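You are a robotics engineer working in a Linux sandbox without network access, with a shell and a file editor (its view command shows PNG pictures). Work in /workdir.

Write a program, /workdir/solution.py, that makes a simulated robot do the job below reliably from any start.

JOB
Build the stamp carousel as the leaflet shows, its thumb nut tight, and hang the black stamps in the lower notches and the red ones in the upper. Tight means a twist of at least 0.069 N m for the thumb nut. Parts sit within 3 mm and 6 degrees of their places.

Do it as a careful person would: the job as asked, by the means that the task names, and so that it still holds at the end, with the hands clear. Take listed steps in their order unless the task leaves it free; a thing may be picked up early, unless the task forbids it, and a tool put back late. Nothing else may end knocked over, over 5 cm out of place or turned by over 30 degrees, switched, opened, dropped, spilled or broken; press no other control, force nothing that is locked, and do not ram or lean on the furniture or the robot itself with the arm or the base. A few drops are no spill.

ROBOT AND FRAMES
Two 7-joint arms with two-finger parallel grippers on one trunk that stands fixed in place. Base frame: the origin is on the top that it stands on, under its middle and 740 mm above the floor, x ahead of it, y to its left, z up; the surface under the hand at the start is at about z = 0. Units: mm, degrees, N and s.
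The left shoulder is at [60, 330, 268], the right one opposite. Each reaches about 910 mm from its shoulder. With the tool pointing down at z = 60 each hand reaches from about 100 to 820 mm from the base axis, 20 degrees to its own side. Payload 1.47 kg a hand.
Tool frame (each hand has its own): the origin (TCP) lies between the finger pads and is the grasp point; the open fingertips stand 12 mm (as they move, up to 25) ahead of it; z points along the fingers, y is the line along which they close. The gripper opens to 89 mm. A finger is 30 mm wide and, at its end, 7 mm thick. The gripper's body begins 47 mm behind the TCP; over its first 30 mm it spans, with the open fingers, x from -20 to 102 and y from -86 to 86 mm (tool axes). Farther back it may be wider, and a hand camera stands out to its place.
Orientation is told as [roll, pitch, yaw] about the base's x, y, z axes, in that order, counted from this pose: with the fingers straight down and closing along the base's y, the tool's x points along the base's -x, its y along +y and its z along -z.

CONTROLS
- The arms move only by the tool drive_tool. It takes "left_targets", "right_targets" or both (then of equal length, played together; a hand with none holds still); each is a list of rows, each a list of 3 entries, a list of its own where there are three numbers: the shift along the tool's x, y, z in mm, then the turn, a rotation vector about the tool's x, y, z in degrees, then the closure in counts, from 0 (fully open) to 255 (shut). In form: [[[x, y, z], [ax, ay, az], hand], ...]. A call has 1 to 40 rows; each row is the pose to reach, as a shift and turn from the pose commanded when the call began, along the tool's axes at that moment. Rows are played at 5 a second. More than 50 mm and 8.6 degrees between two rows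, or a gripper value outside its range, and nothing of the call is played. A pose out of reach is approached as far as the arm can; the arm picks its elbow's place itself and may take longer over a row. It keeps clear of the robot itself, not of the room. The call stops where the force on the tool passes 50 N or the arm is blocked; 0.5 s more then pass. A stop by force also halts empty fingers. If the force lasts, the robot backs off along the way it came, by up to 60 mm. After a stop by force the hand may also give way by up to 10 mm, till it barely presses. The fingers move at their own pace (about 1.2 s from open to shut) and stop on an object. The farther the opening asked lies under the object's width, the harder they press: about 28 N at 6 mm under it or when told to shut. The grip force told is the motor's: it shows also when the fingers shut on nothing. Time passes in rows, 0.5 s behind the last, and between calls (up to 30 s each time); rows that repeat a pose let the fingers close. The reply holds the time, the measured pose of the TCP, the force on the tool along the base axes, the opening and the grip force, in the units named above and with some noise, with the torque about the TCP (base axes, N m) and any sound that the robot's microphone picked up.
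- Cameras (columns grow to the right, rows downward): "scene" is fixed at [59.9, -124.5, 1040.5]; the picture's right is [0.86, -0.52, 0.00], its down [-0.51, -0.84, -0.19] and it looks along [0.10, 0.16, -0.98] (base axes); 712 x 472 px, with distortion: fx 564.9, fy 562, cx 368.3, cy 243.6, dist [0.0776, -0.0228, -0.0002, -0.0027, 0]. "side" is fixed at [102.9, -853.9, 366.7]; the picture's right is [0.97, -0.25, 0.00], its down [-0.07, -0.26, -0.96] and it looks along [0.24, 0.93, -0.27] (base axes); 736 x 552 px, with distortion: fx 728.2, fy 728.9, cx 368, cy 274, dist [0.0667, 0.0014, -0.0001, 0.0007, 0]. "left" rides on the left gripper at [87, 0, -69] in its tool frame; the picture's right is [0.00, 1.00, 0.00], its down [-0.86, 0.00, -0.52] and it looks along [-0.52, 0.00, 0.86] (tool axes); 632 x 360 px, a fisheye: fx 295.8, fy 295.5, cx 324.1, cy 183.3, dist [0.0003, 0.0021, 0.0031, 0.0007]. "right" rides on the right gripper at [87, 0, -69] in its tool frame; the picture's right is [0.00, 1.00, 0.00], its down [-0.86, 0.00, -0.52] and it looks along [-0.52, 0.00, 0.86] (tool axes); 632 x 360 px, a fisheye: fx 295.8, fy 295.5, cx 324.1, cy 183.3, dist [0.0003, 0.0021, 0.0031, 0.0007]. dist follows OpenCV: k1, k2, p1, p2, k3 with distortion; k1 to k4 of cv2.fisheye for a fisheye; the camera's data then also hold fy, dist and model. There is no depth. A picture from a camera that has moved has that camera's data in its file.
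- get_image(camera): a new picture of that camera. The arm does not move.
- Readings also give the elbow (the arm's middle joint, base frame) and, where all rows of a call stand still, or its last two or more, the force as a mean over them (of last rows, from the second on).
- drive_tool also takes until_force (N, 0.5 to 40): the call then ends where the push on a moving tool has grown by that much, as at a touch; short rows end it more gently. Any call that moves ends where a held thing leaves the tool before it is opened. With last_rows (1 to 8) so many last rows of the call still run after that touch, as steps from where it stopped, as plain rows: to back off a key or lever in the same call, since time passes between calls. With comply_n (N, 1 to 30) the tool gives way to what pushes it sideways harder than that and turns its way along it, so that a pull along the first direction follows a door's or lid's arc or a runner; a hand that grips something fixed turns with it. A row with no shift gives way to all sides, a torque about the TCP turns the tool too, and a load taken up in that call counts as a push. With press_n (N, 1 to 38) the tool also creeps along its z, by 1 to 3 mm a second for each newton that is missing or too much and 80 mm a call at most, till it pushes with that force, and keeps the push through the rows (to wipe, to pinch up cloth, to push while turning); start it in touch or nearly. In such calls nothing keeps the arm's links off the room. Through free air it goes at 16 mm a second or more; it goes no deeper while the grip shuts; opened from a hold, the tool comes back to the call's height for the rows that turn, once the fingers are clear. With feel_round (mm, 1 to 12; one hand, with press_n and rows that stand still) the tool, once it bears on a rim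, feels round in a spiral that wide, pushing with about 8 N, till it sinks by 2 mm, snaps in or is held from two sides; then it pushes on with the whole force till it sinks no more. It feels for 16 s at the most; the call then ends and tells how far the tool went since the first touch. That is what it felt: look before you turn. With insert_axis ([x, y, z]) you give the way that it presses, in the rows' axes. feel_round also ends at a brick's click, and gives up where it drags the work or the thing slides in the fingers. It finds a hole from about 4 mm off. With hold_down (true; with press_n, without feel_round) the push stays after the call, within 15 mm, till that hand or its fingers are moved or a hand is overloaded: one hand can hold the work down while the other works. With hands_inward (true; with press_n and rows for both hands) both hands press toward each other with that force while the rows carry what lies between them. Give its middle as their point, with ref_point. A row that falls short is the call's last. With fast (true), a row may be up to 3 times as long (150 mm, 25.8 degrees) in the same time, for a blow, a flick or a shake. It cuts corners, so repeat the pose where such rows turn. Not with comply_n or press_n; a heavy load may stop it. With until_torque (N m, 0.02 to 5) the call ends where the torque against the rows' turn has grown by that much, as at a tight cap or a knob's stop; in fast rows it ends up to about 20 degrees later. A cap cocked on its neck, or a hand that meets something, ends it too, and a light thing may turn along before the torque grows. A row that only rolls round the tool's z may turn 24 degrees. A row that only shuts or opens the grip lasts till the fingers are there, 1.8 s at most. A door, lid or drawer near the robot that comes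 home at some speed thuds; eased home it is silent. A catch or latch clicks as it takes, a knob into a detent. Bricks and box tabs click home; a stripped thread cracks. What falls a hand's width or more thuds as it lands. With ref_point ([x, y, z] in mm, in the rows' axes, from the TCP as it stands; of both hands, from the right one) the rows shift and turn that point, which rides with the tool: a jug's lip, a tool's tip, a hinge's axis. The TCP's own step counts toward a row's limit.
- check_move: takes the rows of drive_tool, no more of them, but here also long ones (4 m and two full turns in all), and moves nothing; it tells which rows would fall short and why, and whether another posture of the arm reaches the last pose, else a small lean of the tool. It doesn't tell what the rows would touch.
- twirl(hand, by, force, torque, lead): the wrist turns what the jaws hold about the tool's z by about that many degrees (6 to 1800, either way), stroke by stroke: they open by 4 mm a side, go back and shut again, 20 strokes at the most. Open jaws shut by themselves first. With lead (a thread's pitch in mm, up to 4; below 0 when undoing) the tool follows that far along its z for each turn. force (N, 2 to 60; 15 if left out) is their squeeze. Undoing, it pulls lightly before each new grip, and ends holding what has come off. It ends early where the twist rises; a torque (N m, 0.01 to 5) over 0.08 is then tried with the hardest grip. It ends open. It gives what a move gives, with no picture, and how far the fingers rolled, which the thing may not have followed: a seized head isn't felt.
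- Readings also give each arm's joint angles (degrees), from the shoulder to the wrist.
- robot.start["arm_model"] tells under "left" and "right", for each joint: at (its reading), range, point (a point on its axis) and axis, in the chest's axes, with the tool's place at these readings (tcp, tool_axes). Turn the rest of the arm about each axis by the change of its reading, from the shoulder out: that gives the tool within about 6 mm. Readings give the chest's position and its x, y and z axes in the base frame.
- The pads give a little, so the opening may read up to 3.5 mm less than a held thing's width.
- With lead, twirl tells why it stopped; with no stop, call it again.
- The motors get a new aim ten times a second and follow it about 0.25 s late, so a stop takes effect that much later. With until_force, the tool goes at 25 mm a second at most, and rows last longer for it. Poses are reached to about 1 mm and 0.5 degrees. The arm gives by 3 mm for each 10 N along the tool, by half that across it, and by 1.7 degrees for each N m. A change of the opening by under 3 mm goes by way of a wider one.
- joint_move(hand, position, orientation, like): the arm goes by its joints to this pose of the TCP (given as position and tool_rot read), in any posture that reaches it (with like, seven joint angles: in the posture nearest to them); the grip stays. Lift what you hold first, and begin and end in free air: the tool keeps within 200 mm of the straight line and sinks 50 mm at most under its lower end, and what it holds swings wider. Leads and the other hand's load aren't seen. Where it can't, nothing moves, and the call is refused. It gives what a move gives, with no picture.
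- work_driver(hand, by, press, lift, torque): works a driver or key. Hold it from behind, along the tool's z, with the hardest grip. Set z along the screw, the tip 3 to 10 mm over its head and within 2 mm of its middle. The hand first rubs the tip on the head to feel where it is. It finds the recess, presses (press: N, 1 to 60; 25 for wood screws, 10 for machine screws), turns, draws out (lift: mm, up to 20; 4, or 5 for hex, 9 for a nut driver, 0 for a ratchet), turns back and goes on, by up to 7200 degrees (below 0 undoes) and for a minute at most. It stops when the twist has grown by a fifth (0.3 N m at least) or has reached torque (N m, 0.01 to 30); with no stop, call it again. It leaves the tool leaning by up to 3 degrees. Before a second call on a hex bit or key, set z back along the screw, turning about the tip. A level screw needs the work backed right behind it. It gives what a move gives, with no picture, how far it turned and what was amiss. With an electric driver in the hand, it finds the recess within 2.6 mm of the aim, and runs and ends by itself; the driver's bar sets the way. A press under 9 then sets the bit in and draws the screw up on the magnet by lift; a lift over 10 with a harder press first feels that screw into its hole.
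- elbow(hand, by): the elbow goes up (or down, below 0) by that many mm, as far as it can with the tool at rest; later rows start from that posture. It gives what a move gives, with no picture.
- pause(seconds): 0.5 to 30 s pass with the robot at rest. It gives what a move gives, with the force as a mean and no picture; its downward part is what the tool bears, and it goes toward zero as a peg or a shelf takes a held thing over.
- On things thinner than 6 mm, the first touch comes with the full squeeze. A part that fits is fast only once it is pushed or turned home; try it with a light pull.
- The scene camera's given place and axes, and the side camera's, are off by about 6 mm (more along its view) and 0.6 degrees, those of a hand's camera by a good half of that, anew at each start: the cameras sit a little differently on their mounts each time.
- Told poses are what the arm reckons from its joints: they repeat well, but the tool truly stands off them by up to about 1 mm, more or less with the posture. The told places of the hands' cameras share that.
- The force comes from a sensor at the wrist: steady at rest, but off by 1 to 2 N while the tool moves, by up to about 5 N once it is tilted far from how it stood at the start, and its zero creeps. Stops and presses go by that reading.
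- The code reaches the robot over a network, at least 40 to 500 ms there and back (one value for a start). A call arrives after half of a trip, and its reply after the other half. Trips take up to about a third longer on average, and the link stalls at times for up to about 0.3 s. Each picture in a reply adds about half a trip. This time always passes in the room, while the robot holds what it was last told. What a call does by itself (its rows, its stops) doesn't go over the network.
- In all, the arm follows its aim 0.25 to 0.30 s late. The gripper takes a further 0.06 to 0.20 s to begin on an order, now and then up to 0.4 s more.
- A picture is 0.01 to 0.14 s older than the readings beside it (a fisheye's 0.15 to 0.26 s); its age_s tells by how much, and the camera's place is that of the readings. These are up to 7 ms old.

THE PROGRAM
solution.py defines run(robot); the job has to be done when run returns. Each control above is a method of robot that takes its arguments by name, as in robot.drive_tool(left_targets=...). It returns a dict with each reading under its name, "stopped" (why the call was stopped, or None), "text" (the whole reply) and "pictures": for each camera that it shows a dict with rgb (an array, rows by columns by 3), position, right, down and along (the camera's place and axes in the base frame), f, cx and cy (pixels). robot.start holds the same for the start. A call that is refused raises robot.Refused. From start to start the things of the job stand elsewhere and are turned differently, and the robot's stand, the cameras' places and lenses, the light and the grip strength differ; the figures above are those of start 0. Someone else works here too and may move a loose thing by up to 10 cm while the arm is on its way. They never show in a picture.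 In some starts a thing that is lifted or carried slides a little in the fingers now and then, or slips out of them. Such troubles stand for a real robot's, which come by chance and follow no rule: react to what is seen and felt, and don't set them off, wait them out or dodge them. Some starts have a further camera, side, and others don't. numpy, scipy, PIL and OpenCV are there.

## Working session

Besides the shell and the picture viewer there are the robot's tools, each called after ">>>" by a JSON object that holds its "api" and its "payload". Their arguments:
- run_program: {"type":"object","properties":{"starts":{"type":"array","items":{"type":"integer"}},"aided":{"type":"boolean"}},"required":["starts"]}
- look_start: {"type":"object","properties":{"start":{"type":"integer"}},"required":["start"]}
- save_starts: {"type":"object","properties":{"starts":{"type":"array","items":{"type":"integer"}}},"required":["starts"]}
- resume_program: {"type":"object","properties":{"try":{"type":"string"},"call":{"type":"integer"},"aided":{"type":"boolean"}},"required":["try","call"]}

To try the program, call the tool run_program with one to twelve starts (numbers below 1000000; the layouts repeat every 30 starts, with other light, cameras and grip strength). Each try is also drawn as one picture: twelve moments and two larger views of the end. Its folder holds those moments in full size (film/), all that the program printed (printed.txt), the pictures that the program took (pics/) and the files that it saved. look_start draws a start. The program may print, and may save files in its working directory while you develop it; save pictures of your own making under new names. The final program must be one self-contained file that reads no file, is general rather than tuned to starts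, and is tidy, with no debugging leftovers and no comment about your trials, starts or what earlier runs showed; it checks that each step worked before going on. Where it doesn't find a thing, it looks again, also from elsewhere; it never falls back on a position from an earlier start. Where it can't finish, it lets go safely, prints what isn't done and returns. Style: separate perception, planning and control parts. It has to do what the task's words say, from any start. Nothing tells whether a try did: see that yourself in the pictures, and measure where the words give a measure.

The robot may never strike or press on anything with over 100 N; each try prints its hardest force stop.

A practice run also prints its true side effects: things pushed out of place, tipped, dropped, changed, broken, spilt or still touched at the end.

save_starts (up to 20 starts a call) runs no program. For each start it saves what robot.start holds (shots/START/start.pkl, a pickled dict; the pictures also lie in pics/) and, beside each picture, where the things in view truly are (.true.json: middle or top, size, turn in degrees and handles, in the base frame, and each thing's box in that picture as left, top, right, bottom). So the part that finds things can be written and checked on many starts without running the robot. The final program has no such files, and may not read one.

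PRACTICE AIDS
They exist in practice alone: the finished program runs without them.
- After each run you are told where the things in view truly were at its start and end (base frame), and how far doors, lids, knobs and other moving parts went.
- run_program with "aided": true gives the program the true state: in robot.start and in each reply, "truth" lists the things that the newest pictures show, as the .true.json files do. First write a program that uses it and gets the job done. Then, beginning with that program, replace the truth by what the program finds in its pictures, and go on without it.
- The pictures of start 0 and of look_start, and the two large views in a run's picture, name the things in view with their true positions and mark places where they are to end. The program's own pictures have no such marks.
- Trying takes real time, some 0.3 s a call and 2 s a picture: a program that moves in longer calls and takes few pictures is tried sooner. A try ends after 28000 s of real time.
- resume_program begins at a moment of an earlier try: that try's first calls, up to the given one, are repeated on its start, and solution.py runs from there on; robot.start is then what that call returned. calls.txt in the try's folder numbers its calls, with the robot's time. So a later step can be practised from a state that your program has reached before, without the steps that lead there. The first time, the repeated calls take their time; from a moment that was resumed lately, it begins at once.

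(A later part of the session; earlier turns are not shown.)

```bash
cd /workdir && cat src/b_vision.py
```

```text
# ======================================================================================
# Perception: outlines of the models are matched with edges in the pictures
# ======================================================================================

# Colours are counted relative to the board's. For each material: the mix of red, green and
# blue that falls across its outline, and by how much the same mix of logarithms falls.
EDGE_MIX = np.array([[-1, 0, 0], [0, 0, 1], [1, -1, 0], [1, 0, -1], [-1, 0, 1], [0, 1, 0], [-1, 0, 0]], np.float32)
EDGE_FALL = np.array([0.5, 0.2, 0.35, 0.15, 0.2, 0.35, 0.4], np.float32)
EDGE_WORTH = np.array([1, 1, 1, 1, 0.5, 0.6, 3])


def ramp(value, zero, one):
    return np.clip((value - zero) / (one - zero), 0, 1)


class View:
    """A picture with its camera's model and place."""

    def __init__(self, picture, eye=None, axes=None):
        self.rgb = cv2.GaussianBlur(picture['rgb'].astype(np.float32), (0, 0), 0.7)
        self.eye, self.axes = camera_place(picture) if eye is None else (eye, axes)
        self.focal = np.array([picture['f'], picture.get('fy', picture['f'])])
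        self.centre = np.array([picture['cx'], picture['cy']])
        self.dist = np.array(picture.get('dist', np.zeros(5)), float)
        self.fisheye = picture.get('model') == 'fisheye'
        rim = cv2.GaussianBlur(self.rgb.max(2), (0, 0), 2) < 4
        self.blocked = cv2.dilate(rim.astype(np.float32), np.ones((9, 9)))
        self.image = self.looks = None

    def shift(self, twist):
        """Corrects the camera's place by a shift and a turn in its own axes."""
        self.eye, self.axes = self.eye + self.axes @ twist[:3], self.axes @ rotation(twist[3:])

    def project(self, points):
        q, k = (points - self.eye) @ self.axes, self.dist
        if self.fisheye:
            r = np.hypot(q[..., 0], q[..., 1]) + 1e-9
            t = np.arctan2(r, q[..., 2])
            t2 = np.minimum(t * t, 2.0)
            flat = q[..., :2] * (t / r * (1 + t2 * np.polyval(k[3::-1], t2)))[..., None]
        else:
            flat = q[..., :2] / np.maximum(q[..., 2:], 1.0)
            x, y = flat[..., 0], flat[..., 1]
            r2 = np.minimum(x * x + y * y, 1.5)
            flat = flat * (1 + r2 * np.polyval(k[[4, 1, 0]], r2))[..., None] + np.stack(
                [2 * k[2] * x * y + k[3] * (r2 + 2 * x * x),
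                 2 * k[3] * x * y + k[2] * (r2 + 2 * y * y)], -1)
        return (flat * self.focal + self.centre).astype(np.float32)

    def sample(self, image, points):
        """The image's values at a 2-d array of points; NaN outside the picture."""
        return cv2.remap(image, self.project(points), None, cv2.INTER_LINEAR, borderValue=(np.nan,) * 4)

    def block(self, corners):
        """Leaves out the part of the picture that a convex body covers."""
        cv2.fillConvexPoly(self.blocked, cv2.convexHull(self.project(corners).astype(np.int32)), 1)

    def colour_of(self, board):
        points = board.grid(8, -10)[None]
        return np.median(self.sample(self.rgb, points)[self.sample(self.blocked, points) == 0], 0)

    def balance(self, board_colour):
        """Prepares, for each material, how like it each pixel is and its edge measure."""
        self.image = np.where(self.blocked[..., None] > 0, np.nan, self.rgb / board_colour).astype(np.float32)
        logs = np.log(self.image + 0.03)
        level, redness, warmth = logs[..., 0], logs[..., 0] - logs[..., 1], logs[..., 0] - logs[..., 2]
        likeness = {DARK: ramp(level, -0.4, -0.7) * ramp(redness, 0.45, 0.3),
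                    WHITE: ramp(warmth, -0.1, -0.25) * ramp(level, -0.9, -0.5),
                    RED: ramp(redness, 0.25, 0.45),
                    WOOD: ramp(warmth, 0.03, 0.12) * ramp(redness, 0.45, 0.3) * ramp(level, -1.5, -1.1),
                    STEEL: ramp(warmth, -0.05, -0.2) * ramp(level, -1.1, -0.7),
                    BRASS: ramp(warmth, 0.0, 0.15) * ramp(level, -0.9, -0.5),
                    GREY: ramp(level, -0.05, -0.3) * ramp(warmth, 0.0, -0.1)}
        self.looks = [np.dstack([likeness[m], logs @ EDGE_MIX[m] / EDGE_FALL[m]]).astype(np.float32)
                      for m in MATERIALS]


def camera_place(picture):
    u, _, v = np.linalg.svd(np.array([picture[k] for k in ('right', 'down', 'along')], float).T)
    return np.array(picture['position'], float), u @ v


class HandCamera:
    """A camera on a gripper. How it sits there is told only roughly, and is measured on the parts."""

    def __init__(self, picture, position, axes):
        eye, turn = camera_place(picture)
        self.eye, self.axes, self.board_colour = (eye - position) @ axes, axes.T @ turn, None

    def view(self, picture, position, axes, gap, board):
        view = View(picture, position + axes @ self.eye, axes @ self.axes)
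        for hull in finger_hulls(gap):
            view.block(position + hull @ axes.T)
        if board is not None:
            if self.board_colour is None:
                self.board_colour = view.colour_of(board)
            view.balance(self.board_colour)
        return view

    def calibrate(self, things, views, reaches):
        """Corrects the camera's mount, the views and the places of the upright things together."""
        freedoms = [freedom([6, 6, 0], [0, 0, 4 if thing.shape.notches else 0]) for thing in things]
        fitted, twist = refine(things, freedoms, views, reaches=reaches, calibrate=True)
        self.eye, self.axes = self.eye + self.axes @ twist[:3], self.axes @ rotation(twist[3:])
        for thing, fit in zip(things, fitted):
            thing.become(fit)


def find_board(view):
    """The largest warm-coloured patch on the table in front of the robot, or None."""
    points = MAP + UP * BOARD_TOP
    rgb = np.nan_to_num(view.sample(view.rgb, points)) + 3
    warmth = np.log(rgb[..., 0] / rgb[..., 2])
    lit = (rgb.min(2) > 25) & (abs(points[..., :2] - [360, 0]) < [280, 520]).all(2)
    if not lit.any():
        return None
    wood = lit & (warmth > np.percentile(warmth[lit], 30) + 0.3)
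    wood = cv2.morphologyEx(wood.astype(np.uint8), cv2.MORPH_OPEN, np.ones((2, 2)))
    count, labels, stats, _ = cv2.connectedComponentsWithStats(wood)
    if count < 2:
        return None
    patch = points[labels == 1 + stats[1:, cv2.CC_STAT_AREA].argmax()]
    centre, size, angle = cv2.minAreaRect(patch[:, :2].astype(np.float32))
    if min(size) < 180 or max(size) < 500:
        return None
    angle = 90 + wrap(angle + (90 if size[1] > size[0] else 0) - 90, 180)
    board = Board(np.array([*centre, BOARD_TOP]), rotation(UP * angle), np.array(sorted(size)[::-1]) / 2)
    bare = bare_table(view, board)
    board.verge = MAP_STEP * (distance_transform_edt(~bare) - distance_transform_edt(bare))
    return board


def bare_table(view, board):
    """Which points of the map are on the board, or on the table round it with nothing unknown on it."""
    red, green, blue = np.log(view.sample(cv2.GaussianBlur(view.rgb, (0, 0), 1), MAP) + 3).transpose(2, 0, 1)
    colour, outside = np.dstack([green, red - blue, red - green]), board.beyond(MAP)
    change = colour - np.nanmedian(colour[(outside > 12) & (outside < 30)], 0)
    like = ((change > [-0.9, -0.06, -0.06]) & (change < [0.3, 0.06, 0.06])).all(2)
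    patches, _ = label(binary_opening(binary_closing(like | (outside < 15)), np.ones((9, 9))))
    at_mast = (norm(MAP) < 130) & (MAP[..., 0] > -30)
    return binary_erosion(patches == np.median(patches[outside < 0])) | (outside < 25) | at_mast


def crossed(thing, points, eye, through=False):
    """For each point and piece of the thing: does the sight line to the point cross the piece?"""
    start = thing.local(eye)
    way = thing.local(points) - start
    radius, bottom, top = thing.shape.bounds.T
    rise = np.where(abs(way[:, 2:]) < 1e-6, 1e-6, way[:, 2:])
    a, b = (bottom - start[2]) / rise, (top - start[2]) / rise
    first = np.maximum(np.minimum(a, b), 0)
    last = np.minimum(np.maximum(a, b), 9 if through else 0.999)
    nearest = -(way[:, :2] @ start[:2]) / (dot(way[:, :2], way[:, :2]) + 1e-9)
    along = np.clip(nearest[:, None], first, last)
    return (first < last) & (norm(start[:2] + along[..., None] * way[:, None, :2]) < radius)


def visible_outline(thing, view, others=()):
    """Points, outward normals and materials of the outline that nothing known hides."""
    points, normals, materials, pieces = thing.shape.outline(thing.local(view.eye))
    points, normals = thing.origin + points @ thing.axes.T, normals @ thing.axes.T
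    alike = materials[:, None] == thing.shape.materials
    hidden = crossed(thing, points, view.eye) | alike & crossed(thing, points + normals, view.eye, True)
    keep = ~(hidden & (pieces[:, None] != np.arange(len(thing.shape.bounds)))).any(1)
    for other in others:
        keep &= ~crossed(other, points, view.eye).any(1)
    return points[keep], normals[keep], materials[keep]


def match_streak(sleeve, views, others, shifts):
    """A lying sleeve mirrors its ground at the edges, but shows as a bright grey streak of its own length."""
    spine = sleeve.at(np.r_[np.linspace(4, sleeve.shape.height - 4, 8), -11, sleeve.shape.height + 11][:, None])
    found, counted = np.zeros((2, len(shifts), len(spine)))
    for view in views:
        across = np.array([-12, 12, -6, -3, 0, 3, 6])[:, None] * unit(np.cross(sleeve.axis, view.eye - sleeve.middle))
        probes = (spine[:, None] + across).reshape(-1, 3) + shifts[:, None]
        bright = view.sample(view.looks[WHITE], probes)[..., 1].reshape(len(shifts), len(spine), -1)
        grey = view.sample(view.looks[STEEL], probes)[..., 0].reshape(bright.shape)[..., 2:].max(2)
        core = bright[..., 2:].max(2)
        fit = grey * np.tanh(np.maximum(core - bright[..., :2].max(2), 0) / 1.5)
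        fit[:, 8:] = np.tanh(np.maximum(core[:, [0, 7]] - core[:, 8:], 0) / 1.5)
        for other in others:
            fit[:, crossed(other, spine, view.eye).any(1)] = np.nan
        found, counted = found + np.nan_to_num(fit), counted + ~np.isnan(fit)
    body, ends = (found[:, part].sum(1) / (counted[:, part].sum(1) + 0.01) for part in (slice(8), slice(8, None)))
    return body * (0.2 + 0.8 * ends) * ramp(counted.sum(1), 0, 9), 6 * counted.sum(1)


def match(thing, views, others=(), shifts=np.zeros((1, 3)), slack=0.0, most=200):
    """How well the thing, at each shift, shows in the views (0 to 1) and how much of it is in view."""
    if thing.shape is SLEEVE and thing.lying:
        return match_streak(thing, views, others, shifts)
    found, counted = np.zeros((2, len(shifts), len(MATERIALS)))
    for view in views:
        points, normals, materials = visible_outline(thing, view, others)
        across = normals * np.maximum(1.6 * norm(points - view.eye) / view.focal[0], 1.2 + slack)[:, None]
        for m in np.unique(materials):
            chosen = np.flatnonzero(materials == m)
            every = -(-len(chosen) // most)
            chosen = chosen[::every]
            inside, outside = (view.sample(view.looks[m], points[chosen] + side * across[chosen] + shifts[:, None])
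                               for side in (-1, 1))
            fit = inside[..., 0] * np.clip(inside[..., 1] - outside[..., 1], 0, 1)
            found[:, m] += every * np.nansum(fit, 1)
            counted[:, m] += every * (~np.isnan(fit)).sum(1)
    weights = EDGE_WORTH / (counted + 12)
    return (found * weights).sum(1) / (counted * weights + 0.01).sum(1), counted.sum(1)


def measure_edges(view, points, normals, materials, reach):
    """For each outline point: its edge's distance outward (pixels), the edge's contrast, mm per pixel."""
    pixel = norm(points - view.eye) / view.focal[0]
    steps = np.arange(-reach - 1.5, reach + 1.6, 0.5)
    probes = points[:, None] + (pixel[:, None] * steps)[..., None] * normals[:, None]
    profile = dot(view.sample(view.image, probes), EDGE_MIX[materials][:, None])
    fall = np.nan_to_num(profile[:, :-4] - profile[:, 4:], nan=-1.0)
    best = np.clip(fall.argmax(1), 1, fall.shape[1] - 2)
    a, b, c = (fall[np.arange(len(best)), best + k] for k in (-1, 0, 1))
    peak = steps[best + 2] + 0.5 * np.clip(0.5 * (a - c) / np.minimum(a - 2 * b + c, -1e-6), -1, 1)
    whole = ~np.isnan(profile[:, 2 * reach - 2:2 * reach + 9]).any(1) & (np.minimum(a, c) > -1)
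    return peak, np.where(whole & (b >= a) & (b >= c), b, 0), pixel


def freedom(shift, turn=(0, 0, 0), azimuth=0.0):
    """A pose's likely errors as a matrix; the axes run along the azimuth, to its left and up."""
    return np.kron(np.eye(2), rotation(UP * azimuth)) * np.r_[shift, turn]


def refine(things, freedoms, views, others=(), reaches=(6, 4, 2, 2), calibrate=False):
    """Fits the things to the edges in the views. Returns them and the correction of the camera's mount.

    With calibrate, the views are corrected too: by the mount that they share and a little each.
    """
    freedoms = list(freedoms)
    if calibrate:
        freedoms += [freedom([0.3] * 3, [0.08] * 3)] * len(views) + [freedom([3] * 3, [0.4] * 3)]
    state, fitted = np.zeros((len(freedoms), 6)), list(things)
    for reach in reaches:
        rows, gaps, weights = [np.zeros((0, state.size))], [], []
        for (k, view), (index, thing) in itertools.product(enumerate(views), enumerate(fitted)):
            rest = [t for t in (*fitted, *others) if t is not thing]
            points, normals, materials = visible_outline(thing, view, rest)
            if len(points) == 0:
                continue
            gap, contrast, pixel = measure_edges(view, points, normals, materials, reach)
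            row = np.zeros((len(points), *state.shape))
            lever = np.radians(np.cross(points - thing.middle, normals))
            row[:, index] = np.c_[normals, lever] @ freedoms[index]
            for slot in (len(things) + k, -1) if calibrate else ():
                lever = np.radians(np.cross(points - view.eye, normals))
                row[:, slot] = -np.c_[normals @ view.axes, lever @ view.axes] @ freedoms[slot]
            rows.append(row.reshape(len(points), -1) / pixel[:, None])
            gaps.extend(gap)
            weights.extend(ramp(contrast, 0.03, 0.18))
        rows, gaps, weights = np.vstack(rows), np.array(gaps), np.array(weights)
        step = np.zeros(state.size)
        for spread in np.geomspace(reach, max(reach / 4, 0.6), 6):
            trust = weights / (1 + ((gaps - rows @ step) / spread) ** 2) ** 2
            step = np.linalg.solve((rows.T * trust) @ rows + np.eye(state.size),
                                   rows.T @ (trust * gaps) - state.ravel())
        step = step.reshape(state.shape)
        state += step
        fitted = [thing.moved(*np.split(free @ s, 2)) for thing, free, s in zip(things, freedoms, state)]
        for slot, view in enumerate(views if calibrate else (), len(things)):
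            view.shift(freedoms[slot] @ step[slot] + freedoms[-1] @ step[-1])
    return fitted, (freedoms[-1] @ state[-1] if calibrate else None)


GONE, SEEN, SURE = 0.2, 0.5, 0.62


def best_yaw(disc, views, others):
    half = 180 / disc.shape.notches[0]
    return max((disc.moved(0, disc.axis * yaw) for yaw in np.arange(-half, half, 2.0)),
               key=lambda turned: match(turned, views, others, slack=0.5)[0][0])


def centre_on_streak(sleeve, views, others):
    shifts, turns = np.mgrid[-8:9:2, -8:9:2, 0:1].reshape(3, -1).T, np.arange(-15, 16, 5)
    for _ in range(2):
        worth = np.array([match(sleeve.moved(0, UP * turn), views, others, shifts)[0] for turn in turns]) ** 10 + 1e-20
        sleeve = sleeve.moved(worth.sum(0) @ shifts / worth.sum(), UP * (worth.sum(1) @ turns) / worth.sum())
    return sleeve


def settle(thing, views, others=(), fallen=False):
    """Fits a part that rests about where it is said to; returns it and how well it shows.

    After a fall, a part that seems to stand may lean on something.
    """
    if thing.shape is SLEEVE and thing.lying:
        thing = centre_on_streak(thing, views, others)
        return thing, match(thing, views, others)[0][0]
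    tipping = freedom([5, 5, 4], [6, 6, 4])
    if thing.on_end or thing.shape is SLEEVE:
        free = freedom([5, 5, 0], [0, 0, 4 if thing.shape.notches else 0])
    elif thing.lying:
        free = freedom([5, 5, 1.5 * len(views) - 1], [0, 3 * len(views), 10], azimuth_of(thing.axis))
    else:
        free = tipping * min(len(views), 3) / 3
    (thing,), _ = refine([thing], [free], views, others)
    if thing.lean < UPRIGHT:
        thing.axes = leaning(thing.yaw, 0)
    score = match(thing, views, others)[0][0]
    if fallen and thing.lean < UPRIGHT and thing.shape is not SLEEVE and len(views) > 1:
        (tipped,), _ = refine([thing], [tipping], views, others)
        if tipped.lean > UPRIGHT + 1 and match(tipped, views, others)[0][0] > score - 0.04:
            return settle(tipped, views, others)
    return thing, score


def lean_on_peg(world, thing):
    """Only the top of a standing sleeve shows. If that is a little beside a peg, the sleeve is cocked on it."""
    for peg in world.pegs if thing.shape is SLEEVE and not thing.lying else ():
        up = thing.at(SLEEVE.height) - peg.middle
        if 6 < norm(up[:2]) < 31:
            axes = leaning(azimuth_of(up), np.degrees(np.arcsin(norm(up[:2]) / SLEEVE.height)))
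            return Thing(SLEEVE, peg.middle, axes)
    return thing


def rest_poses(shape, fallen):
    """The ways a part can rest with its middle over the origin."""
    for lean, height in [(0, shape.height / 2), *(shape.rests if fallen else ())]:
        for azimuth in np.linspace(0, 360, 1 + int(30 * np.sin(np.radians(lean))), endpoint=False):
            axes = leaning(azimuth, lean)
            yield Thing(shape, UP * height - axes[:, 2] * shape.height / 2, axes)


def own_outline(thing, view, others):
    """The share of the outline that is in plain view, and not in front of a known part of like colour."""
    points, normals, materials = visible_outline(thing, view)
    hidden = view.sample(view.blocked, points[None])[0] != 0
    borrowed, on_white = np.zeros((2, len(points)), bool)
    for other in others:
        colours = np.where(other.shape.materials == GREY, DARK, other.shape.materials)
        behind = crossed(other, points - 2 * normals, view.eye, True)
        hidden |= (crossed(other, points, view.eye) | crossed(other, points + 3 * normals, view.eye)).any(1)
        borrowed |= (behind & (materials[:, None] == colours)).any(1)
        on_white |= (behind & (colours == WHITE)).any(1)
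    return np.mean(~hidden & (on_white | ~borrowed))


def credit(thing, views, others):
    """How far the find of a fallen part can be believed: it should show for itself, and in two views."""
    confirmed = sum(match(thing, [view], others)[0][0] > 0.8 * SEEN for view in views) > 1
    return ramp(sum(own_outline(thing, view, others) for view in views), 0.2, 0.7) * (1 if confirmed else 0.8)


def search(shape, views, places, others=(), fallen=False, count=1):
    """Parts of that shape that seem to rest on any of the places, each with how well it shows."""
    _, tiles = np.unique(places // [48, 48, 40], axis=0, return_inverse=True)
    guesses = []
    for tile in range(tiles.max() + 1):
        spots = places[tiles.ravel() == tile]
        centre = spots.mean(0)
        for pose in rest_poses(shape, fallen):
            scores, _ = match(pose.moved(centre), views, shifts=spots - centre, slack=1.2, most=20)
            guesses.append((scores.max(), pose.moved(spots[scores.argmax()])))
    results = []
    for score, guess in sorted(guesses, key=lambda g: -g[0]):
        if score < SEEN / 2 or len(results) >= 2 * count + 8:
            break
        if overlaps(guess, [*others, *STAND]) or any(norm(guess.origin - t.origin) < 8 for t, _ in results):
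            continue
        if shape.notches:
            guess = best_yaw(guess, views, others)
        thing, score = settle(guess, views, others, fallen)
        results.append((thing, score * (credit(thing, views, others) if fallen else 1)))
    return sorted((result for result in results if result[1] > SEEN), key=lambda result: -result[1])


def overlaps(thing, others):
    core = np.vstack([thing.skin, thing.at(np.linspace(0, thing.shape.height, 12)[:, None])])
    for other in others:
        if norm(other.middle - thing.middle) < 200:
            depth = -distance_to(other, core)
            if depth.max() > 6 or (depth > 0).mean() > 0.3 or norm(other.middle - thing.middle) < 15:
                return True
    return False


def in_view(thing, views, others):
    """Whether enough of the thing's outline would show to judge if it is there."""
    return match(thing, views, others)[1][0] > 40


def fit_along(thing, views, others, drops, free):
    """Fits an upright part whose height is in doubt; returns it and how well it shows."""
    shifts = -UP * np.array(drops, float)[:, None]
    thing = thing.moved(shifts[match(thing, views, others, shifts, slack=0.3)[0].argmax()])
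    if thing.shape.notches:
        thing = best_yaw(thing, views, others)
    (thing,), _ = refine([thing], [freedom([free, free, 4], [0, 0, 5 if thing.shape.notches else 0])],
                         views, others, reaches=(6, 4, 2))
    return thing, match(thing, views, others)[0][0]


def fit_carousel(world, views, tolerance=0.0):
    """Whether the views show the carousel; it is moved if they show it farther off than the tolerance."""
    mark, others = world.landmark, world.things(world.landmark)
    fitted, score = settle(mark, views, others)
    if mark.shape.notches and len(views) > 1:
        fitted, score = settle(best_yaw(fitted, views, others), views, others)
    if score > 0.8 * SEEN and norm(fitted.skin - mark.skin).max() > tolerance:
        world.move_carousel(fitted)
    return score > 0.8 * SEEN


def fit_upper_disc(world, views):
    """The upper disc can turn on the post until the nut is tight."""
    disc = world.discs.get(SMALL_DISC)
    if disc is not None:
        fitted, score = fit_along(disc, views, world.things(disc), [0], 0.3)
        if score > 0.8 * SEEN:
            disc.axes = fitted.axes


def part_on_post(world, views):
    """The next part of the stack if it shows in its seat, else None; the nut may be still on top of its thread."""
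    seat = world.next_seat()
    thing, score = fit_along(seat, views, world.things(), range(-15 if seat.shape is NUT else -1, 2), 0.3)
    if score > 0.8 * SEEN:
        return Thing(thing.shape, thing.origin if seat.shape is NUT else seat.origin, thing.axes)
    return None


def stamp_in(world, notch, views):
    """The stamp that hangs anywhere along the notch, or None."""
    seat = world.seat_in(notch)
    places = seat.origin + heading(seat.yaw) * np.arange(0, 20, 2.0)[:, None]
    others = [thing for thing in world.things(world.hung.get(notch)) if thing.shape is seat.shape or thing in world.tower]
    guess = seat.moved(places[match(seat, views, others, places - seat.origin, slack=0.5)[0].argmax()] - seat.origin)
    stamp, score = settle(guess, views, others)
    return stamp if score > 0.8 * SEEN else None


def align_board(world, view):
    """Moves the board by as much as the view that it was found in is off at the foot."""
    view.balance(view.colour_of(world.board))
    for foot, _ in search(FOOT, [view], world.post + np.mgrid[-28:29:4, -28:29:4, 0:1].reshape(3, -1).T)[:1]:
        view.eye = view.eye + world.post - foot.origin
        world.board = find_board(view) or world.board


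def check_notches(world, views):
    for notch in world.notches:
        if in_view(world.seat_in(notch), views, world.things(world.hung.get(notch))):
            stamp = stamp_in(world, notch, views)
            world.hung.pop(notch, None)
            if stamp is not None:
                world.hung[notch] = stamp


def check_loose(world, views, centre, radius):
    """Forgets the loose parts near a point that aren't where they were, and refits the others."""
    for thing in list(world.loose):
        others = world.things(thing)
        if norm((thing.middle - centre)[:2]) < radius and in_view(thing, views, others):
            fitted, score = settle(thing, views, others, fallen=True)
            if score - distrust(world, fitted) > SEEN:
                thing.become(lean_on_peg(world, fitted))
            else:
                world.loose.remove(thing)


def distrust(world, thing):
    return 0.08 * len(world.misses(thing))


def adopt(world, finds, bar):
    """Takes the clearest finds for the parts that are missing."""
    for thing, score in sorted(finds, key=lambda find: distrust(world, find[0]) - find[1]):
        if score - distrust(world, thing) > bar and world.missing(thing.shape) and not overlaps(thing, world.things() + STAND):
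            (world.tower if thing.shape is FOOT else world.loose).append(lean_on_peg(world, thing))


def find_missing(world, views, places, shapes, bar, fallen=False):
    """Adopts the missing parts that show better than the bar; returns the fainter finds too."""
    finds = []
    for shape in shapes:
        if world.missing(shape):
            finds += search(shape, views, places, world.things(), fallen, world.missing(shape))
            adopt(world, finds, bar)
    return finds
```

```bash
cd /workdir && cat src/c_planning.py
```

```text
# ======================================================================================
# Planning: grips, free places and clear paths
# ======================================================================================

SAFE_HEIGHT = 330.0
POST_TOP = BOARD_TOP + FOOT.height
LEAST_TILT, MOST_TILT = -60.0, 48.0
PASSING_ROOM = 15.0   # the moving hand strays from its path by several mm
SIGNS = {'left': 1, 'right': -1}

# Each arm's way out of the other's reach, from beside the board to its parking place.
WAY_OUT = {'left': np.array([(400, 330, 350, 120, 0), (370, 867, 350, 120, 0), (-200, 780, 380, 240, 0)], float),
           'right': np.array([(400, -330, 350, -120, 0), (370, -867, 350, -120, 0)], float)}


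@dataclass
class Grip:
    """How a part is held for mounting. The tilt keeps the palm clear of the post and the discs."""
    side: str
    azimuth: float   # where the hand likes to point
    tilt: float
    height: float    # of the gripped point on the part's axis
    width: float
    pad: tuple       # that point's place in the tool's frame
    sag: float       # how far the part may slide down unseen

    @property
    def opening(self):
        return opening_round(self.width)

    def grasp(self, azimuth):
        return Grasp(azimuth, self.tilt, self.pad, self.height, self.width, self.opening)


GRIPS = {SLEEVE: Grip('left', 250, 40, 47, 18, (-2, 0, 12), 30),
         LARGE_DISC: Grip('left', 240, 35, 12, 24, (9.6, 0, 20.8), 8),
         SMALL_DISC: Grip('left', 255, 5, 13, 24, (0, 0, 18), 8),
         NUT: Grip('right', -215, 0, 28, 31, (0, 0, 18), 8),
         BLACK_STAMP: Grip('right', -180, 15, 56, 24, (3, 0, 18), 8),
         RED_STAMP: Grip('right', -180, 15, 56, 24, (3, 0, 18), 8)}


STRAIGHT_UP = (UP * 40,)


@dataclass
class Grasp:
    """A way to take a part. A makeshift hold is good for moving it aside and no more."""
    azimuth: float
    tilt: float
    pad: tuple
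    height: float
    width: float
    opening: float
    makeshift: bool = False
    way: tuple = STRAIGHT_UP   # the shifts by which the hand leaves with the part, and comes to it

    def pose(self, thing):
        return pose_for(np.array(self.pad), thing.at(self.height), self.azimuth, self.tilt)

    def approach(self, thing):
        """The poses from a look from above down to the grasp."""
        height = thing.skin[:, 2].max() + 110 if self.way is STRAIGHT_UP else SAFE_HEIGHT - 50
        above = np.r_[(thing.middle + self.way[-1])[:2], height, self.azimuth, np.clip(self.tilt, -10, 10)]
        grasp = self.pose(thing)
        return [above, *(shifted(grasp, shift) for shift in self.way[::-1]), grasp]


def opening_round(width):
    return float(np.clip(width + 21, 45, 89))


def pose_for(tool_point, point, azimuth, tilt):
    """The pose that brings a point of the tool to a point in the room."""
    turned = np.array([0, 0, 0, azimuth, tilt], float)
    return np.r_[point - tool_axes(turned) @ tool_point, azimuth, tilt]


def shifted(pose, shift):
    return pose + np.r_[shift, 0, 0]


def raised(pose, by):
    return shifted(pose, UP * by)


def at_height(pose, height):
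    return raised(pose, height - pose[2])


def backed_off(pose, by):
    return shifted(pose, -by * tool_axes(pose)[:, 2])


def righting_tilt(held):
    """The tool's tilt at which the held part stands upright."""
    return np.degrees(np.arctan2(-held.axis[0], -held.axis[2]))


def upright_pose(held, origin, azimuth):
    return pose_for(held.origin, origin, azimuth, righting_tilt(held))


def spread(poses, step, turn):
    """Poses along the path after its first, at most step mm and turn degrees apart."""
    path = []
    for a, b in zip(poses, poses[1:]):
        count = int(max(norm((b - a)[:3]) / step, norm((b - a)[3:]) / turn)) + 1
        path.extend(np.linspace(a, b, count + 1)[1:])


def azimuths(side, near, through=None, period=15):
    """The azimuths that the wrist allows, a period apart, the nearest first."""
    through = near if through is None else through
    every = through + period * np.arange(-720 // period, 720 // period)
    return sorted(every[abs(SIGNS[side] * every - 135) <= 195], key=lambda azimuth: abs(azimuth - near))


def clearance(world, poses, gap, held=None, but=None, verge=0.0, margin=0.0):
    """The least room along the path for the hand and what it holds; below zero they touch.

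    Whatever stands round the bare table counts as a steep slope that begins verge mm beyond it.
    Things count as larger by the margin; the part given as but is no obstacle.
    """
    path = np.vstack([poses[0], *spread(poses, 8, 4)])
    balls = hand_balls(gap)
    if held is not None:
        balls = np.vstack([balls, np.c_[held.skin, np.full(len(held.skin), 6.0)]])
    points = path[:, None, :3] + balls[:, :3] @ tool_axes(path).transpose(0, 2, 1)
    points, radii = points.reshape(-1, 3), np.tile(balls[:, 3], len(path))
    height = points[:, 2]
    floor = np.where(world.board.beyond(points) < 5, BOARD_TOP, 0)
    slope = np.maximum((height - 1.5 * (world.board.off_table(points) - verge)) / 1.8, height - 255)
    room = (np.minimum(height - floor, slope) - radii).min()
    for thing in [*world.things(but), *world.pegs, *STAND]:
        near = norm(points - thing.middle) - radii < thing.shape.radius + thing.shape.height / 2 + 20
        if near.any():
            room = min(room, (distance_to(thing, points[near]) - radii[near]).min() - margin)
    return room


def detours(start, goal, post):
    """Level ways between two poses: straight, and round the post either way."""
    yield []
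    (first, last), (begin, end) = zip(*[(norm((p[:3] - post)[:2]), azimuth_of(p[:3] - post)) for p in (start, goal)])
    short = wrap(end - begin)
    for sweep, facing in itertools.product((short, short - np.copysign(360, short)), (False, True)):
        way = []
        for share in np.linspace(0, 1, int(abs(sweep) / 25) + 2):
            pose = start + share * (goal - start)
            pose[:2] = (post + heading(begin + share * sweep) * max(135, first + share * (last - first)))[:2]
            if facing:
                pose[3] = goal[3] - (1 - share) * sweep
            way.append(pose)
        yield way


def drawn_out(world, thing):
    """The level shift that takes a held part out from between the discs; none for a part on the post."""
    out = (thing.middle - world.post) * [1, 1, 0]
    return unit(out) * max(LARGE_DISC.radius + 38 - norm(out), 0) * (norm(out) > 20)


def routes(world, start, goal, gap, held=None):
    """Clear paths to the goal: up, across and down.

    Low ones come first, so that nothing can fall far; a stamp climbs to the upper disc only when it is in front of it.
    """
    outside = goal if held is None else shifted(goal, drawn_out(world, held.carried(goal[:3], tool_axes(goal))))
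    lowest = start[2] if norm(outside - goal) > 20 else max(start[2], goal[2])
    options, least = [], min(clearance(world, [start], gap, held) - 0.5, 0)
    for height in np.arange(lowest, max(lowest, SAFE_HEIGHT) + 30, 30):
        front = outside if height < goal[2] else goal
        a, b = at_height(start, height), at_height(front, height)
        for way in [[]] if held is None else detours(a, b, world.post):
            length = norm(np.diff([a, *way, b], axis=0)).sum()
            options.append((height + length / 8, [a, a, *way, b, b, front, goal]))
    for _, route in sorted(options, key=lambda option: option[0]):
        roomy = route[0][2] >= SAFE_HEIGHT or clearance(world, route[:-2], gap, margin=PASSING_ROOM) > least
        if roomy and clearance(world, route, gap, held) > least and clearance(world, route[2:], gap, held) > 0:
            yield route


def ways_up(world, trail, gap, held, shoulder):
    """Ways for the hand from the end of its trail into free air, the clear ones first.

    It rises where it is, after backing off, or after going back along the trail; a stretched arm draws in as it rises.
    """
    pose, blocked = trail[-1], []
    least = min(clearance(world, [pose], gap, held), 0) - 1
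    for way in ([pose], [pose, backed_off(pose, 55)], *(trail[:-k - 1:-1] for k in range(2, len(trail) + 1))):
        top = at_height(way[-1], SAFE_HEIGHT)
        for end in (top, shifted(top, 80 * unit((shoulder - top[:3]) * [1, 1, 0]))):
            if clearance(world, [*way, end], gap, held) > least:
                yield [*way, end]
            else:
                blocked.append([*way, end])
    yield from blocked


def mounting_grasps(thing):
    grip = GRIPS[thing.shape]
    return [grip.grasp(azimuth) for azimuth in azimuths(grip.side, grip.azimuth) if thing.lean < UPRIGHT]


def pad_point(thing, height, tilt, aside=0.0):
    """The point of the pads that meets the part's axis at that height with the fingertips off the ground."""
    depth = 6.5 if thing.shape.notches else np.clip(thing.at(height)[2] - thing.skin[:, 2].min() - 3, 7, 11)
    x, t = np.clip(9.6 * np.clip(tilt / 35, -1, 1) + aside, -12, 12), np.radians(tilt)
    return x, 0, 25 - (depth - (15 * np.sign(t) - x) * np.sin(t)) / np.cos(t)


def moving_grasps(thing, side):
    """Ways to take a part by its proper grip however it lies; first those from which it can be stood up."""
    grip, near = GRIPS[thing.shape], SIGNS[side] * 190
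    ways = azimuths(side, near, period=30) if thing.on_end else azimuths(side, near, azimuth_of(thing.axis), 180)
    leans = [np.degrees(np.arctan2(thing.axis @ heading(azimuth), thing.axis[2])) for azimuth in ways]
    options = [(azimuth, righting - lean) for righting in (grip.tilt, 42, -57)
               for azimuth, lean in zip(ways, leans) if -58 < righting - lean < 43]
    options += [(azimuth, tilt) for tilt in ((40, -55) if thing.lean > 150 else (0, 25, -25)) for azimuth in ways]
    return [Grasp(azimuth, tilt, pad_point(thing, grip.height, tilt), grip.height, grip.width, grip.opening)
            for azimuth, tilt in options]


def pinch(thing, azimuth, tilt, height, aside):
    """A makeshift hold near that height of the part's axis, opened just enough for what comes between the fingers."""
    x, _, z = pad_point(thing, height, tilt, aside)
    local = (thing.skin - thing.at(height)) @ tool_axes(np.array([0, 0, 0, azimuth, tilt]))
    between = local[abs(local[:, 0] + x) < 20, 1]
    width = np.ptp(between)
    return Grasp(azimuth, tilt, (x, width / 2 - between.max(), z), height, width, min(width + 14, 89), makeshift=True)


def makeshift_grasps(thing, side):
    """Any hold on a small part: across or along it, or between the two, at either end or in the middle."""
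    heights = [GRIPS[thing.shape].height, *((6, thing.shape.height / 2) if thing.lying else ())]
    swings = () if thing.shape.notches else (0, 90, 20, -20, 70, -70, 45, -45)
    for aside, swing, tilt in itertools.product((0, -10, 10), swings, (0, 25, -25, 12, -12, 39, -42, -55)):
        for azimuth in azimuths(side, SIGNS[side] * 190, azimuth_of(thing.axis) + swing, 180):
            yield from (pinch(thing, azimuth, tilt, height, aside) for height in heights)


def comes_free(world, thing, way):
    """Whether a part that is shifted that way and then lifted passes the carousel and the mast."""
    def room(shifts):
        return np.array([distance_to(other, thing.skin[::2] + shifts[:, None]).min() for other in world.carousel + STAND])

    least = np.minimum(room(np.zeros((1, 3))), 0) - 1.5
    return thing not in world.loose or (room(spread([0 * UP, *way, way[-1] + UP * 200], 5, 1)) > least).all()


def ways_out(world, thing):
    """The ways by which a part comes free: straight up, or a little up and away from the post or the mast."""
    out = min(((thing.middle - centre) * [1, 1, 0] for centre in (world.post, STAND[0].origin)), key=norm)
    ways = [(UP * lift, UP * lift + heading(azimuth_of(out) + aside) * (150 - norm(out)))
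            for lift in (6, 26) for aside in (0, -25, 25) if 20 < norm(out) < 130]
    return [way for way in (STRAIGHT_UP, *ways) if comes_free(world, thing, way)]


def clear_grasps(world, thing, grasps):
    """Those of the grasps that the open hand can come to and shut in, each with its way in and out."""
    ways, failed = ways_out(world, thing), [grasp for grasp in world.misses(thing) if grasp]
    for grasp in grasps:
        if any(abs(wrap(grasp.azimuth - old.azimuth)) < 20 and abs(grasp.tilt - old.tilt) < 10 for old in failed):
            continue
        pose, but = grasp.pose(thing), None if grasp.makeshift else thing
        leeway = {'verge': 8} if grasp.makeshift else {'margin': 3 if thing in world.loose else 0}
        stages = (grasp.opening, but), ((grasp.opening + grasp.width) / 2, thing), (grasp.width, thing)
        if all(clearance(world, [pose], gap, None, passed, **leeway) > -0.5 for gap, passed in stages):
            backward = UP * 6, UP * 6 - 120 * tool_axes(pose)[:, 2]
            for way in [*ways, backward] if grasp.makeshift and comes_free(world, thing, backward) else ways:
                path = replace(grasp, way=way).approach(thing)
                if clearance(world, [at_height(path[0], SAFE_HEIGHT), *path], grasp.opening, None, but, **leeway) > -0.5:
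                    yield replace(grasp, way=way)
                    break


def neighbours(world, thing):
    """The part itself and the loose parts that may be in a hand's way to it, the nearest first."""
    gaps = {other: distance_to(other, thing.skin).min() for other in world.loose if other is not thing}
    return [thing, *sorted((other for other in gaps if gaps[other] < 90), key=gaps.get)]


def free_spots(world, shape, near):
    """Roomy places on the board, away from the carousel and not far from a point; the best first."""
    spots = world.board.grid(10, -35)
    room = np.min([norm((spots[:, None] - thing.skin[::4])[..., :2]).min(1)
                   for thing in [*world.things(), *world.pegs]], axis=0) - shape.radius
    usable = (room > 12) & (norm(spots - world.post) > 160)
    worth = np.minimum(room, 90) - 0.1 * norm(spots - near) - 0.3 * np.maximum(world.board.beyond(spots) + 90, 0)
    chosen = []
    for spot in spots[usable][np.argsort(-worth[usable])]:
        if len(chosen) < 8 and all(norm(spot - other) > 50 for other in chosen):
            chosen.append(spot)
    return chosen


def handy(world, thing):
    """Whether a part that is put there can be taken so as to stand it up, and has not been put just so before."""
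    def stands_up(grasp):
        return LEAST_TILT <= righting_tilt(thing.within(thing.origin, tool_axes(grasp.pose(thing)))) <= MOST_TILT

    before = [old for old in world.put_down if old.shape is thing.shape and old.axis @ thing.axis > 0.7]
    grasps = filter(stands_up, moving_grasps(thing, GRIPS[thing.shape].side))
    return (all(norm(old.middle - thing.middle) > 40 for old in before)
            and any(clear_grasps(replace(world, loose=[*world.loose, thing]), thing, grasps)))


def resting_poses(world, held, side, start, gap, as_it_lay):
    """Poses that set the held part on a free spot, upright if the hand can; the handy ones first."""
    tilt, near, awkward = start[4] if as_it_lay else righting_tilt(held), start[3], []
    if not LEAST_TILT <= tilt <= MOST_TILT:
        lying = np.copysign(held.shape.rests[0][0], tilt)
        tilt, near = np.clip(tilt - lying, LEAST_TILT, 42), SIGNS[side] * (30 if lying > 0 else 210)
    for spot, azimuth in itertools.product(free_spots(world, held.shape, start[:3]), azimuths(side, near, period=30)):
        pose = pose_for(held.middle, spot, azimuth, tilt)
        balls = hand_balls(0)[:3]
        lowest = min(held.carried(pose[:3], tool_axes(pose)).skin[:, 2].min(),
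                     (pose[2] + balls[:, :3] @ tool_axes(pose)[2] - balls[:, 3]).min())
        pose = raised(pose, BOARD_TOP - lowest)
        if clearance(world, [at_height(pose, SAFE_HEIGHT), raised(pose, 1)], opening_round(gap)) > 0:
            if handy(world, held.carried(pose[:3], tool_axes(pose))):
                yield pose
            else:
                awkward.append(pose)
    yield from awkward


def notch_yaw(world):
    """Where a notch of each disc is to point: along the board, and above one of the lower disc's."""
    along = azimuth_of(world.board.axes[:, 0])
    return along - turn_to(world.landmark, along)


def turn_to(thing, yaw):
    """The least turn that points one of the part's notches, if it has any, toward the yaw."""
    return wrap(yaw - thing.yaw, 360 / thing.shape.notches[0]) if thing.shape.notches else 0.0


def poses_on_post(world, held, yaw):
    """Poses that seat the held part on the post; a disc gets a notch toward the yaw."""
    grip, seat = GRIPS[held.shape], world.next_seat().origin
    ways = azimuths(grip.side, -110 if held.shape is NUT else grip.azimuth)
    if held.shape.notches:
        ways = azimuths(grip.side, grip.azimuth, yaw - yaw_in_hand(held), 360 // held.shape.notches[0])
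    for azimuth in ways:
        pose = upright_pose(held, seat, azimuth)
        if clearance(world, [over_post(pose, seat, held.shape), pose], grip.opening) > -2:
            yield pose


def yaw_in_hand(held):
    """The held part's yaw when it is upright and the tool's azimuth is zero."""
    return held.carried(np.zeros(3), tool_axes(upright_pose(held, np.zeros(3), 0))).yaw


def over_post(pose, seat, shape):
    return raised(pose, POST_TOP + 15 + GRIPS[shape].sag - seat[2])


# A stamp comes to its notch from this far out, with the disc at the middle of its neck.
ENTRY_OUT, ENTRY_UP, RELEASE_GAP = 45.0, 12.0, 40.0


def entry_of(seat):
    return seat.origin + heading(seat.yaw) * ENTRY_OUT + UP * ENTRY_UP


def poses_at_notch(world, held, notch, near):
    """Poses at the notch's entry and at its end, the hand facing the post as nearly as it can."""
    seat = world.seat_in(notch)
    for aside in (0, -15, 15, -30, 30):
        for azimuth in azimuths('right', near, seat.yaw + 180 + aside, 360):
            poses = [upright_pose(held, origin, azimuth) for origin in (entry_of(seat), seat.origin)]
            if clearance(world, poses, RELEASE_GAP) > 0:
                yield poses


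def askew(world, notch):
    """Whether the stamp in the notch hangs short of its end."""
    seat = world.seat_in(notch)
    return seat.local(world.hung[notch].origin)[0] > 2.0


def in_the_way(world, notch):
    """The loose parts that a stamp would meet on its way into the notch."""
    seat = world.seat_in(notch)
    swept = np.vstack([seat.skin + shift for shift in np.linspace(0, entry_of(seat) - seat.origin, 6)])
    return [thing for thing in world.loose if distance_to(thing, swept).min() < 12]


def poses_above(point, side, height=290.0):
    """Poses from which the hand camera sees the table round a point from three sides."""
    return [np.r_[point[:2], height, SIGNS[side] * azimuth, -10] for azimuth in (110, 190, 270)]


def close_poses(board, side):
    """Low and slanting looks at a hand's half of the board, which show how its camera sits."""
    sign = SIGNS[side]
    return [np.r_[board.place(sign * along)[:2], height, sign * azimuth, tilt]
            for along, height, azimuth, tilt in ((105, 150, 265, 35), (235, 135, 235, 0), (190, 135, 160, 20))]


def poses_round_carousel(post, side):
    """Slanting looks at the carousel from three sides, which reach under its discs."""
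    return [np.r_[(post - heading(azimuth) * 130)[:2], 190, azimuth, 25]
            for azimuth in SIGNS[side] * np.array([270.0, 180.0, 90.0])]


def stations(board):
    """Points to look round for a lost part: along the board, then beside it."""
    return [board.place(along, across) for along, across in
            ((-220, 0), (0, 0), (220, 0), (-400, 0), (400, 0), *itertools.product((-260, 0, 260), (-170, 170)))]


def places_near(centre, radius):
    return MAP[norm((MAP - centre)[..., :2]) < radius]


def resting_places(world, centre, radius):
    """Where a part's underside can be near a point: on the board, the bare table, a disc or the post."""
    flat = places_near(centre, radius)
    outside = world.board.beyond(flat)
    places = [flat[outside < 8] + UP * BOARD_TOP, flat[(outside > -8) & (world.board.off_table(flat) < 5)]]
    for disc in (thing for thing in world.things() if thing.shape.notches):
        places.append(flat[norm((flat - disc.origin)[:, :2]) < disc.shape.radius] + UP * disc.at(PLATE_TOP)[2])
    if 0 < len(world.tower) < len(STACK):
        places.append(world.post + UP * FOOT.bounds[1:, 2:])
    return np.vstack(places)
```

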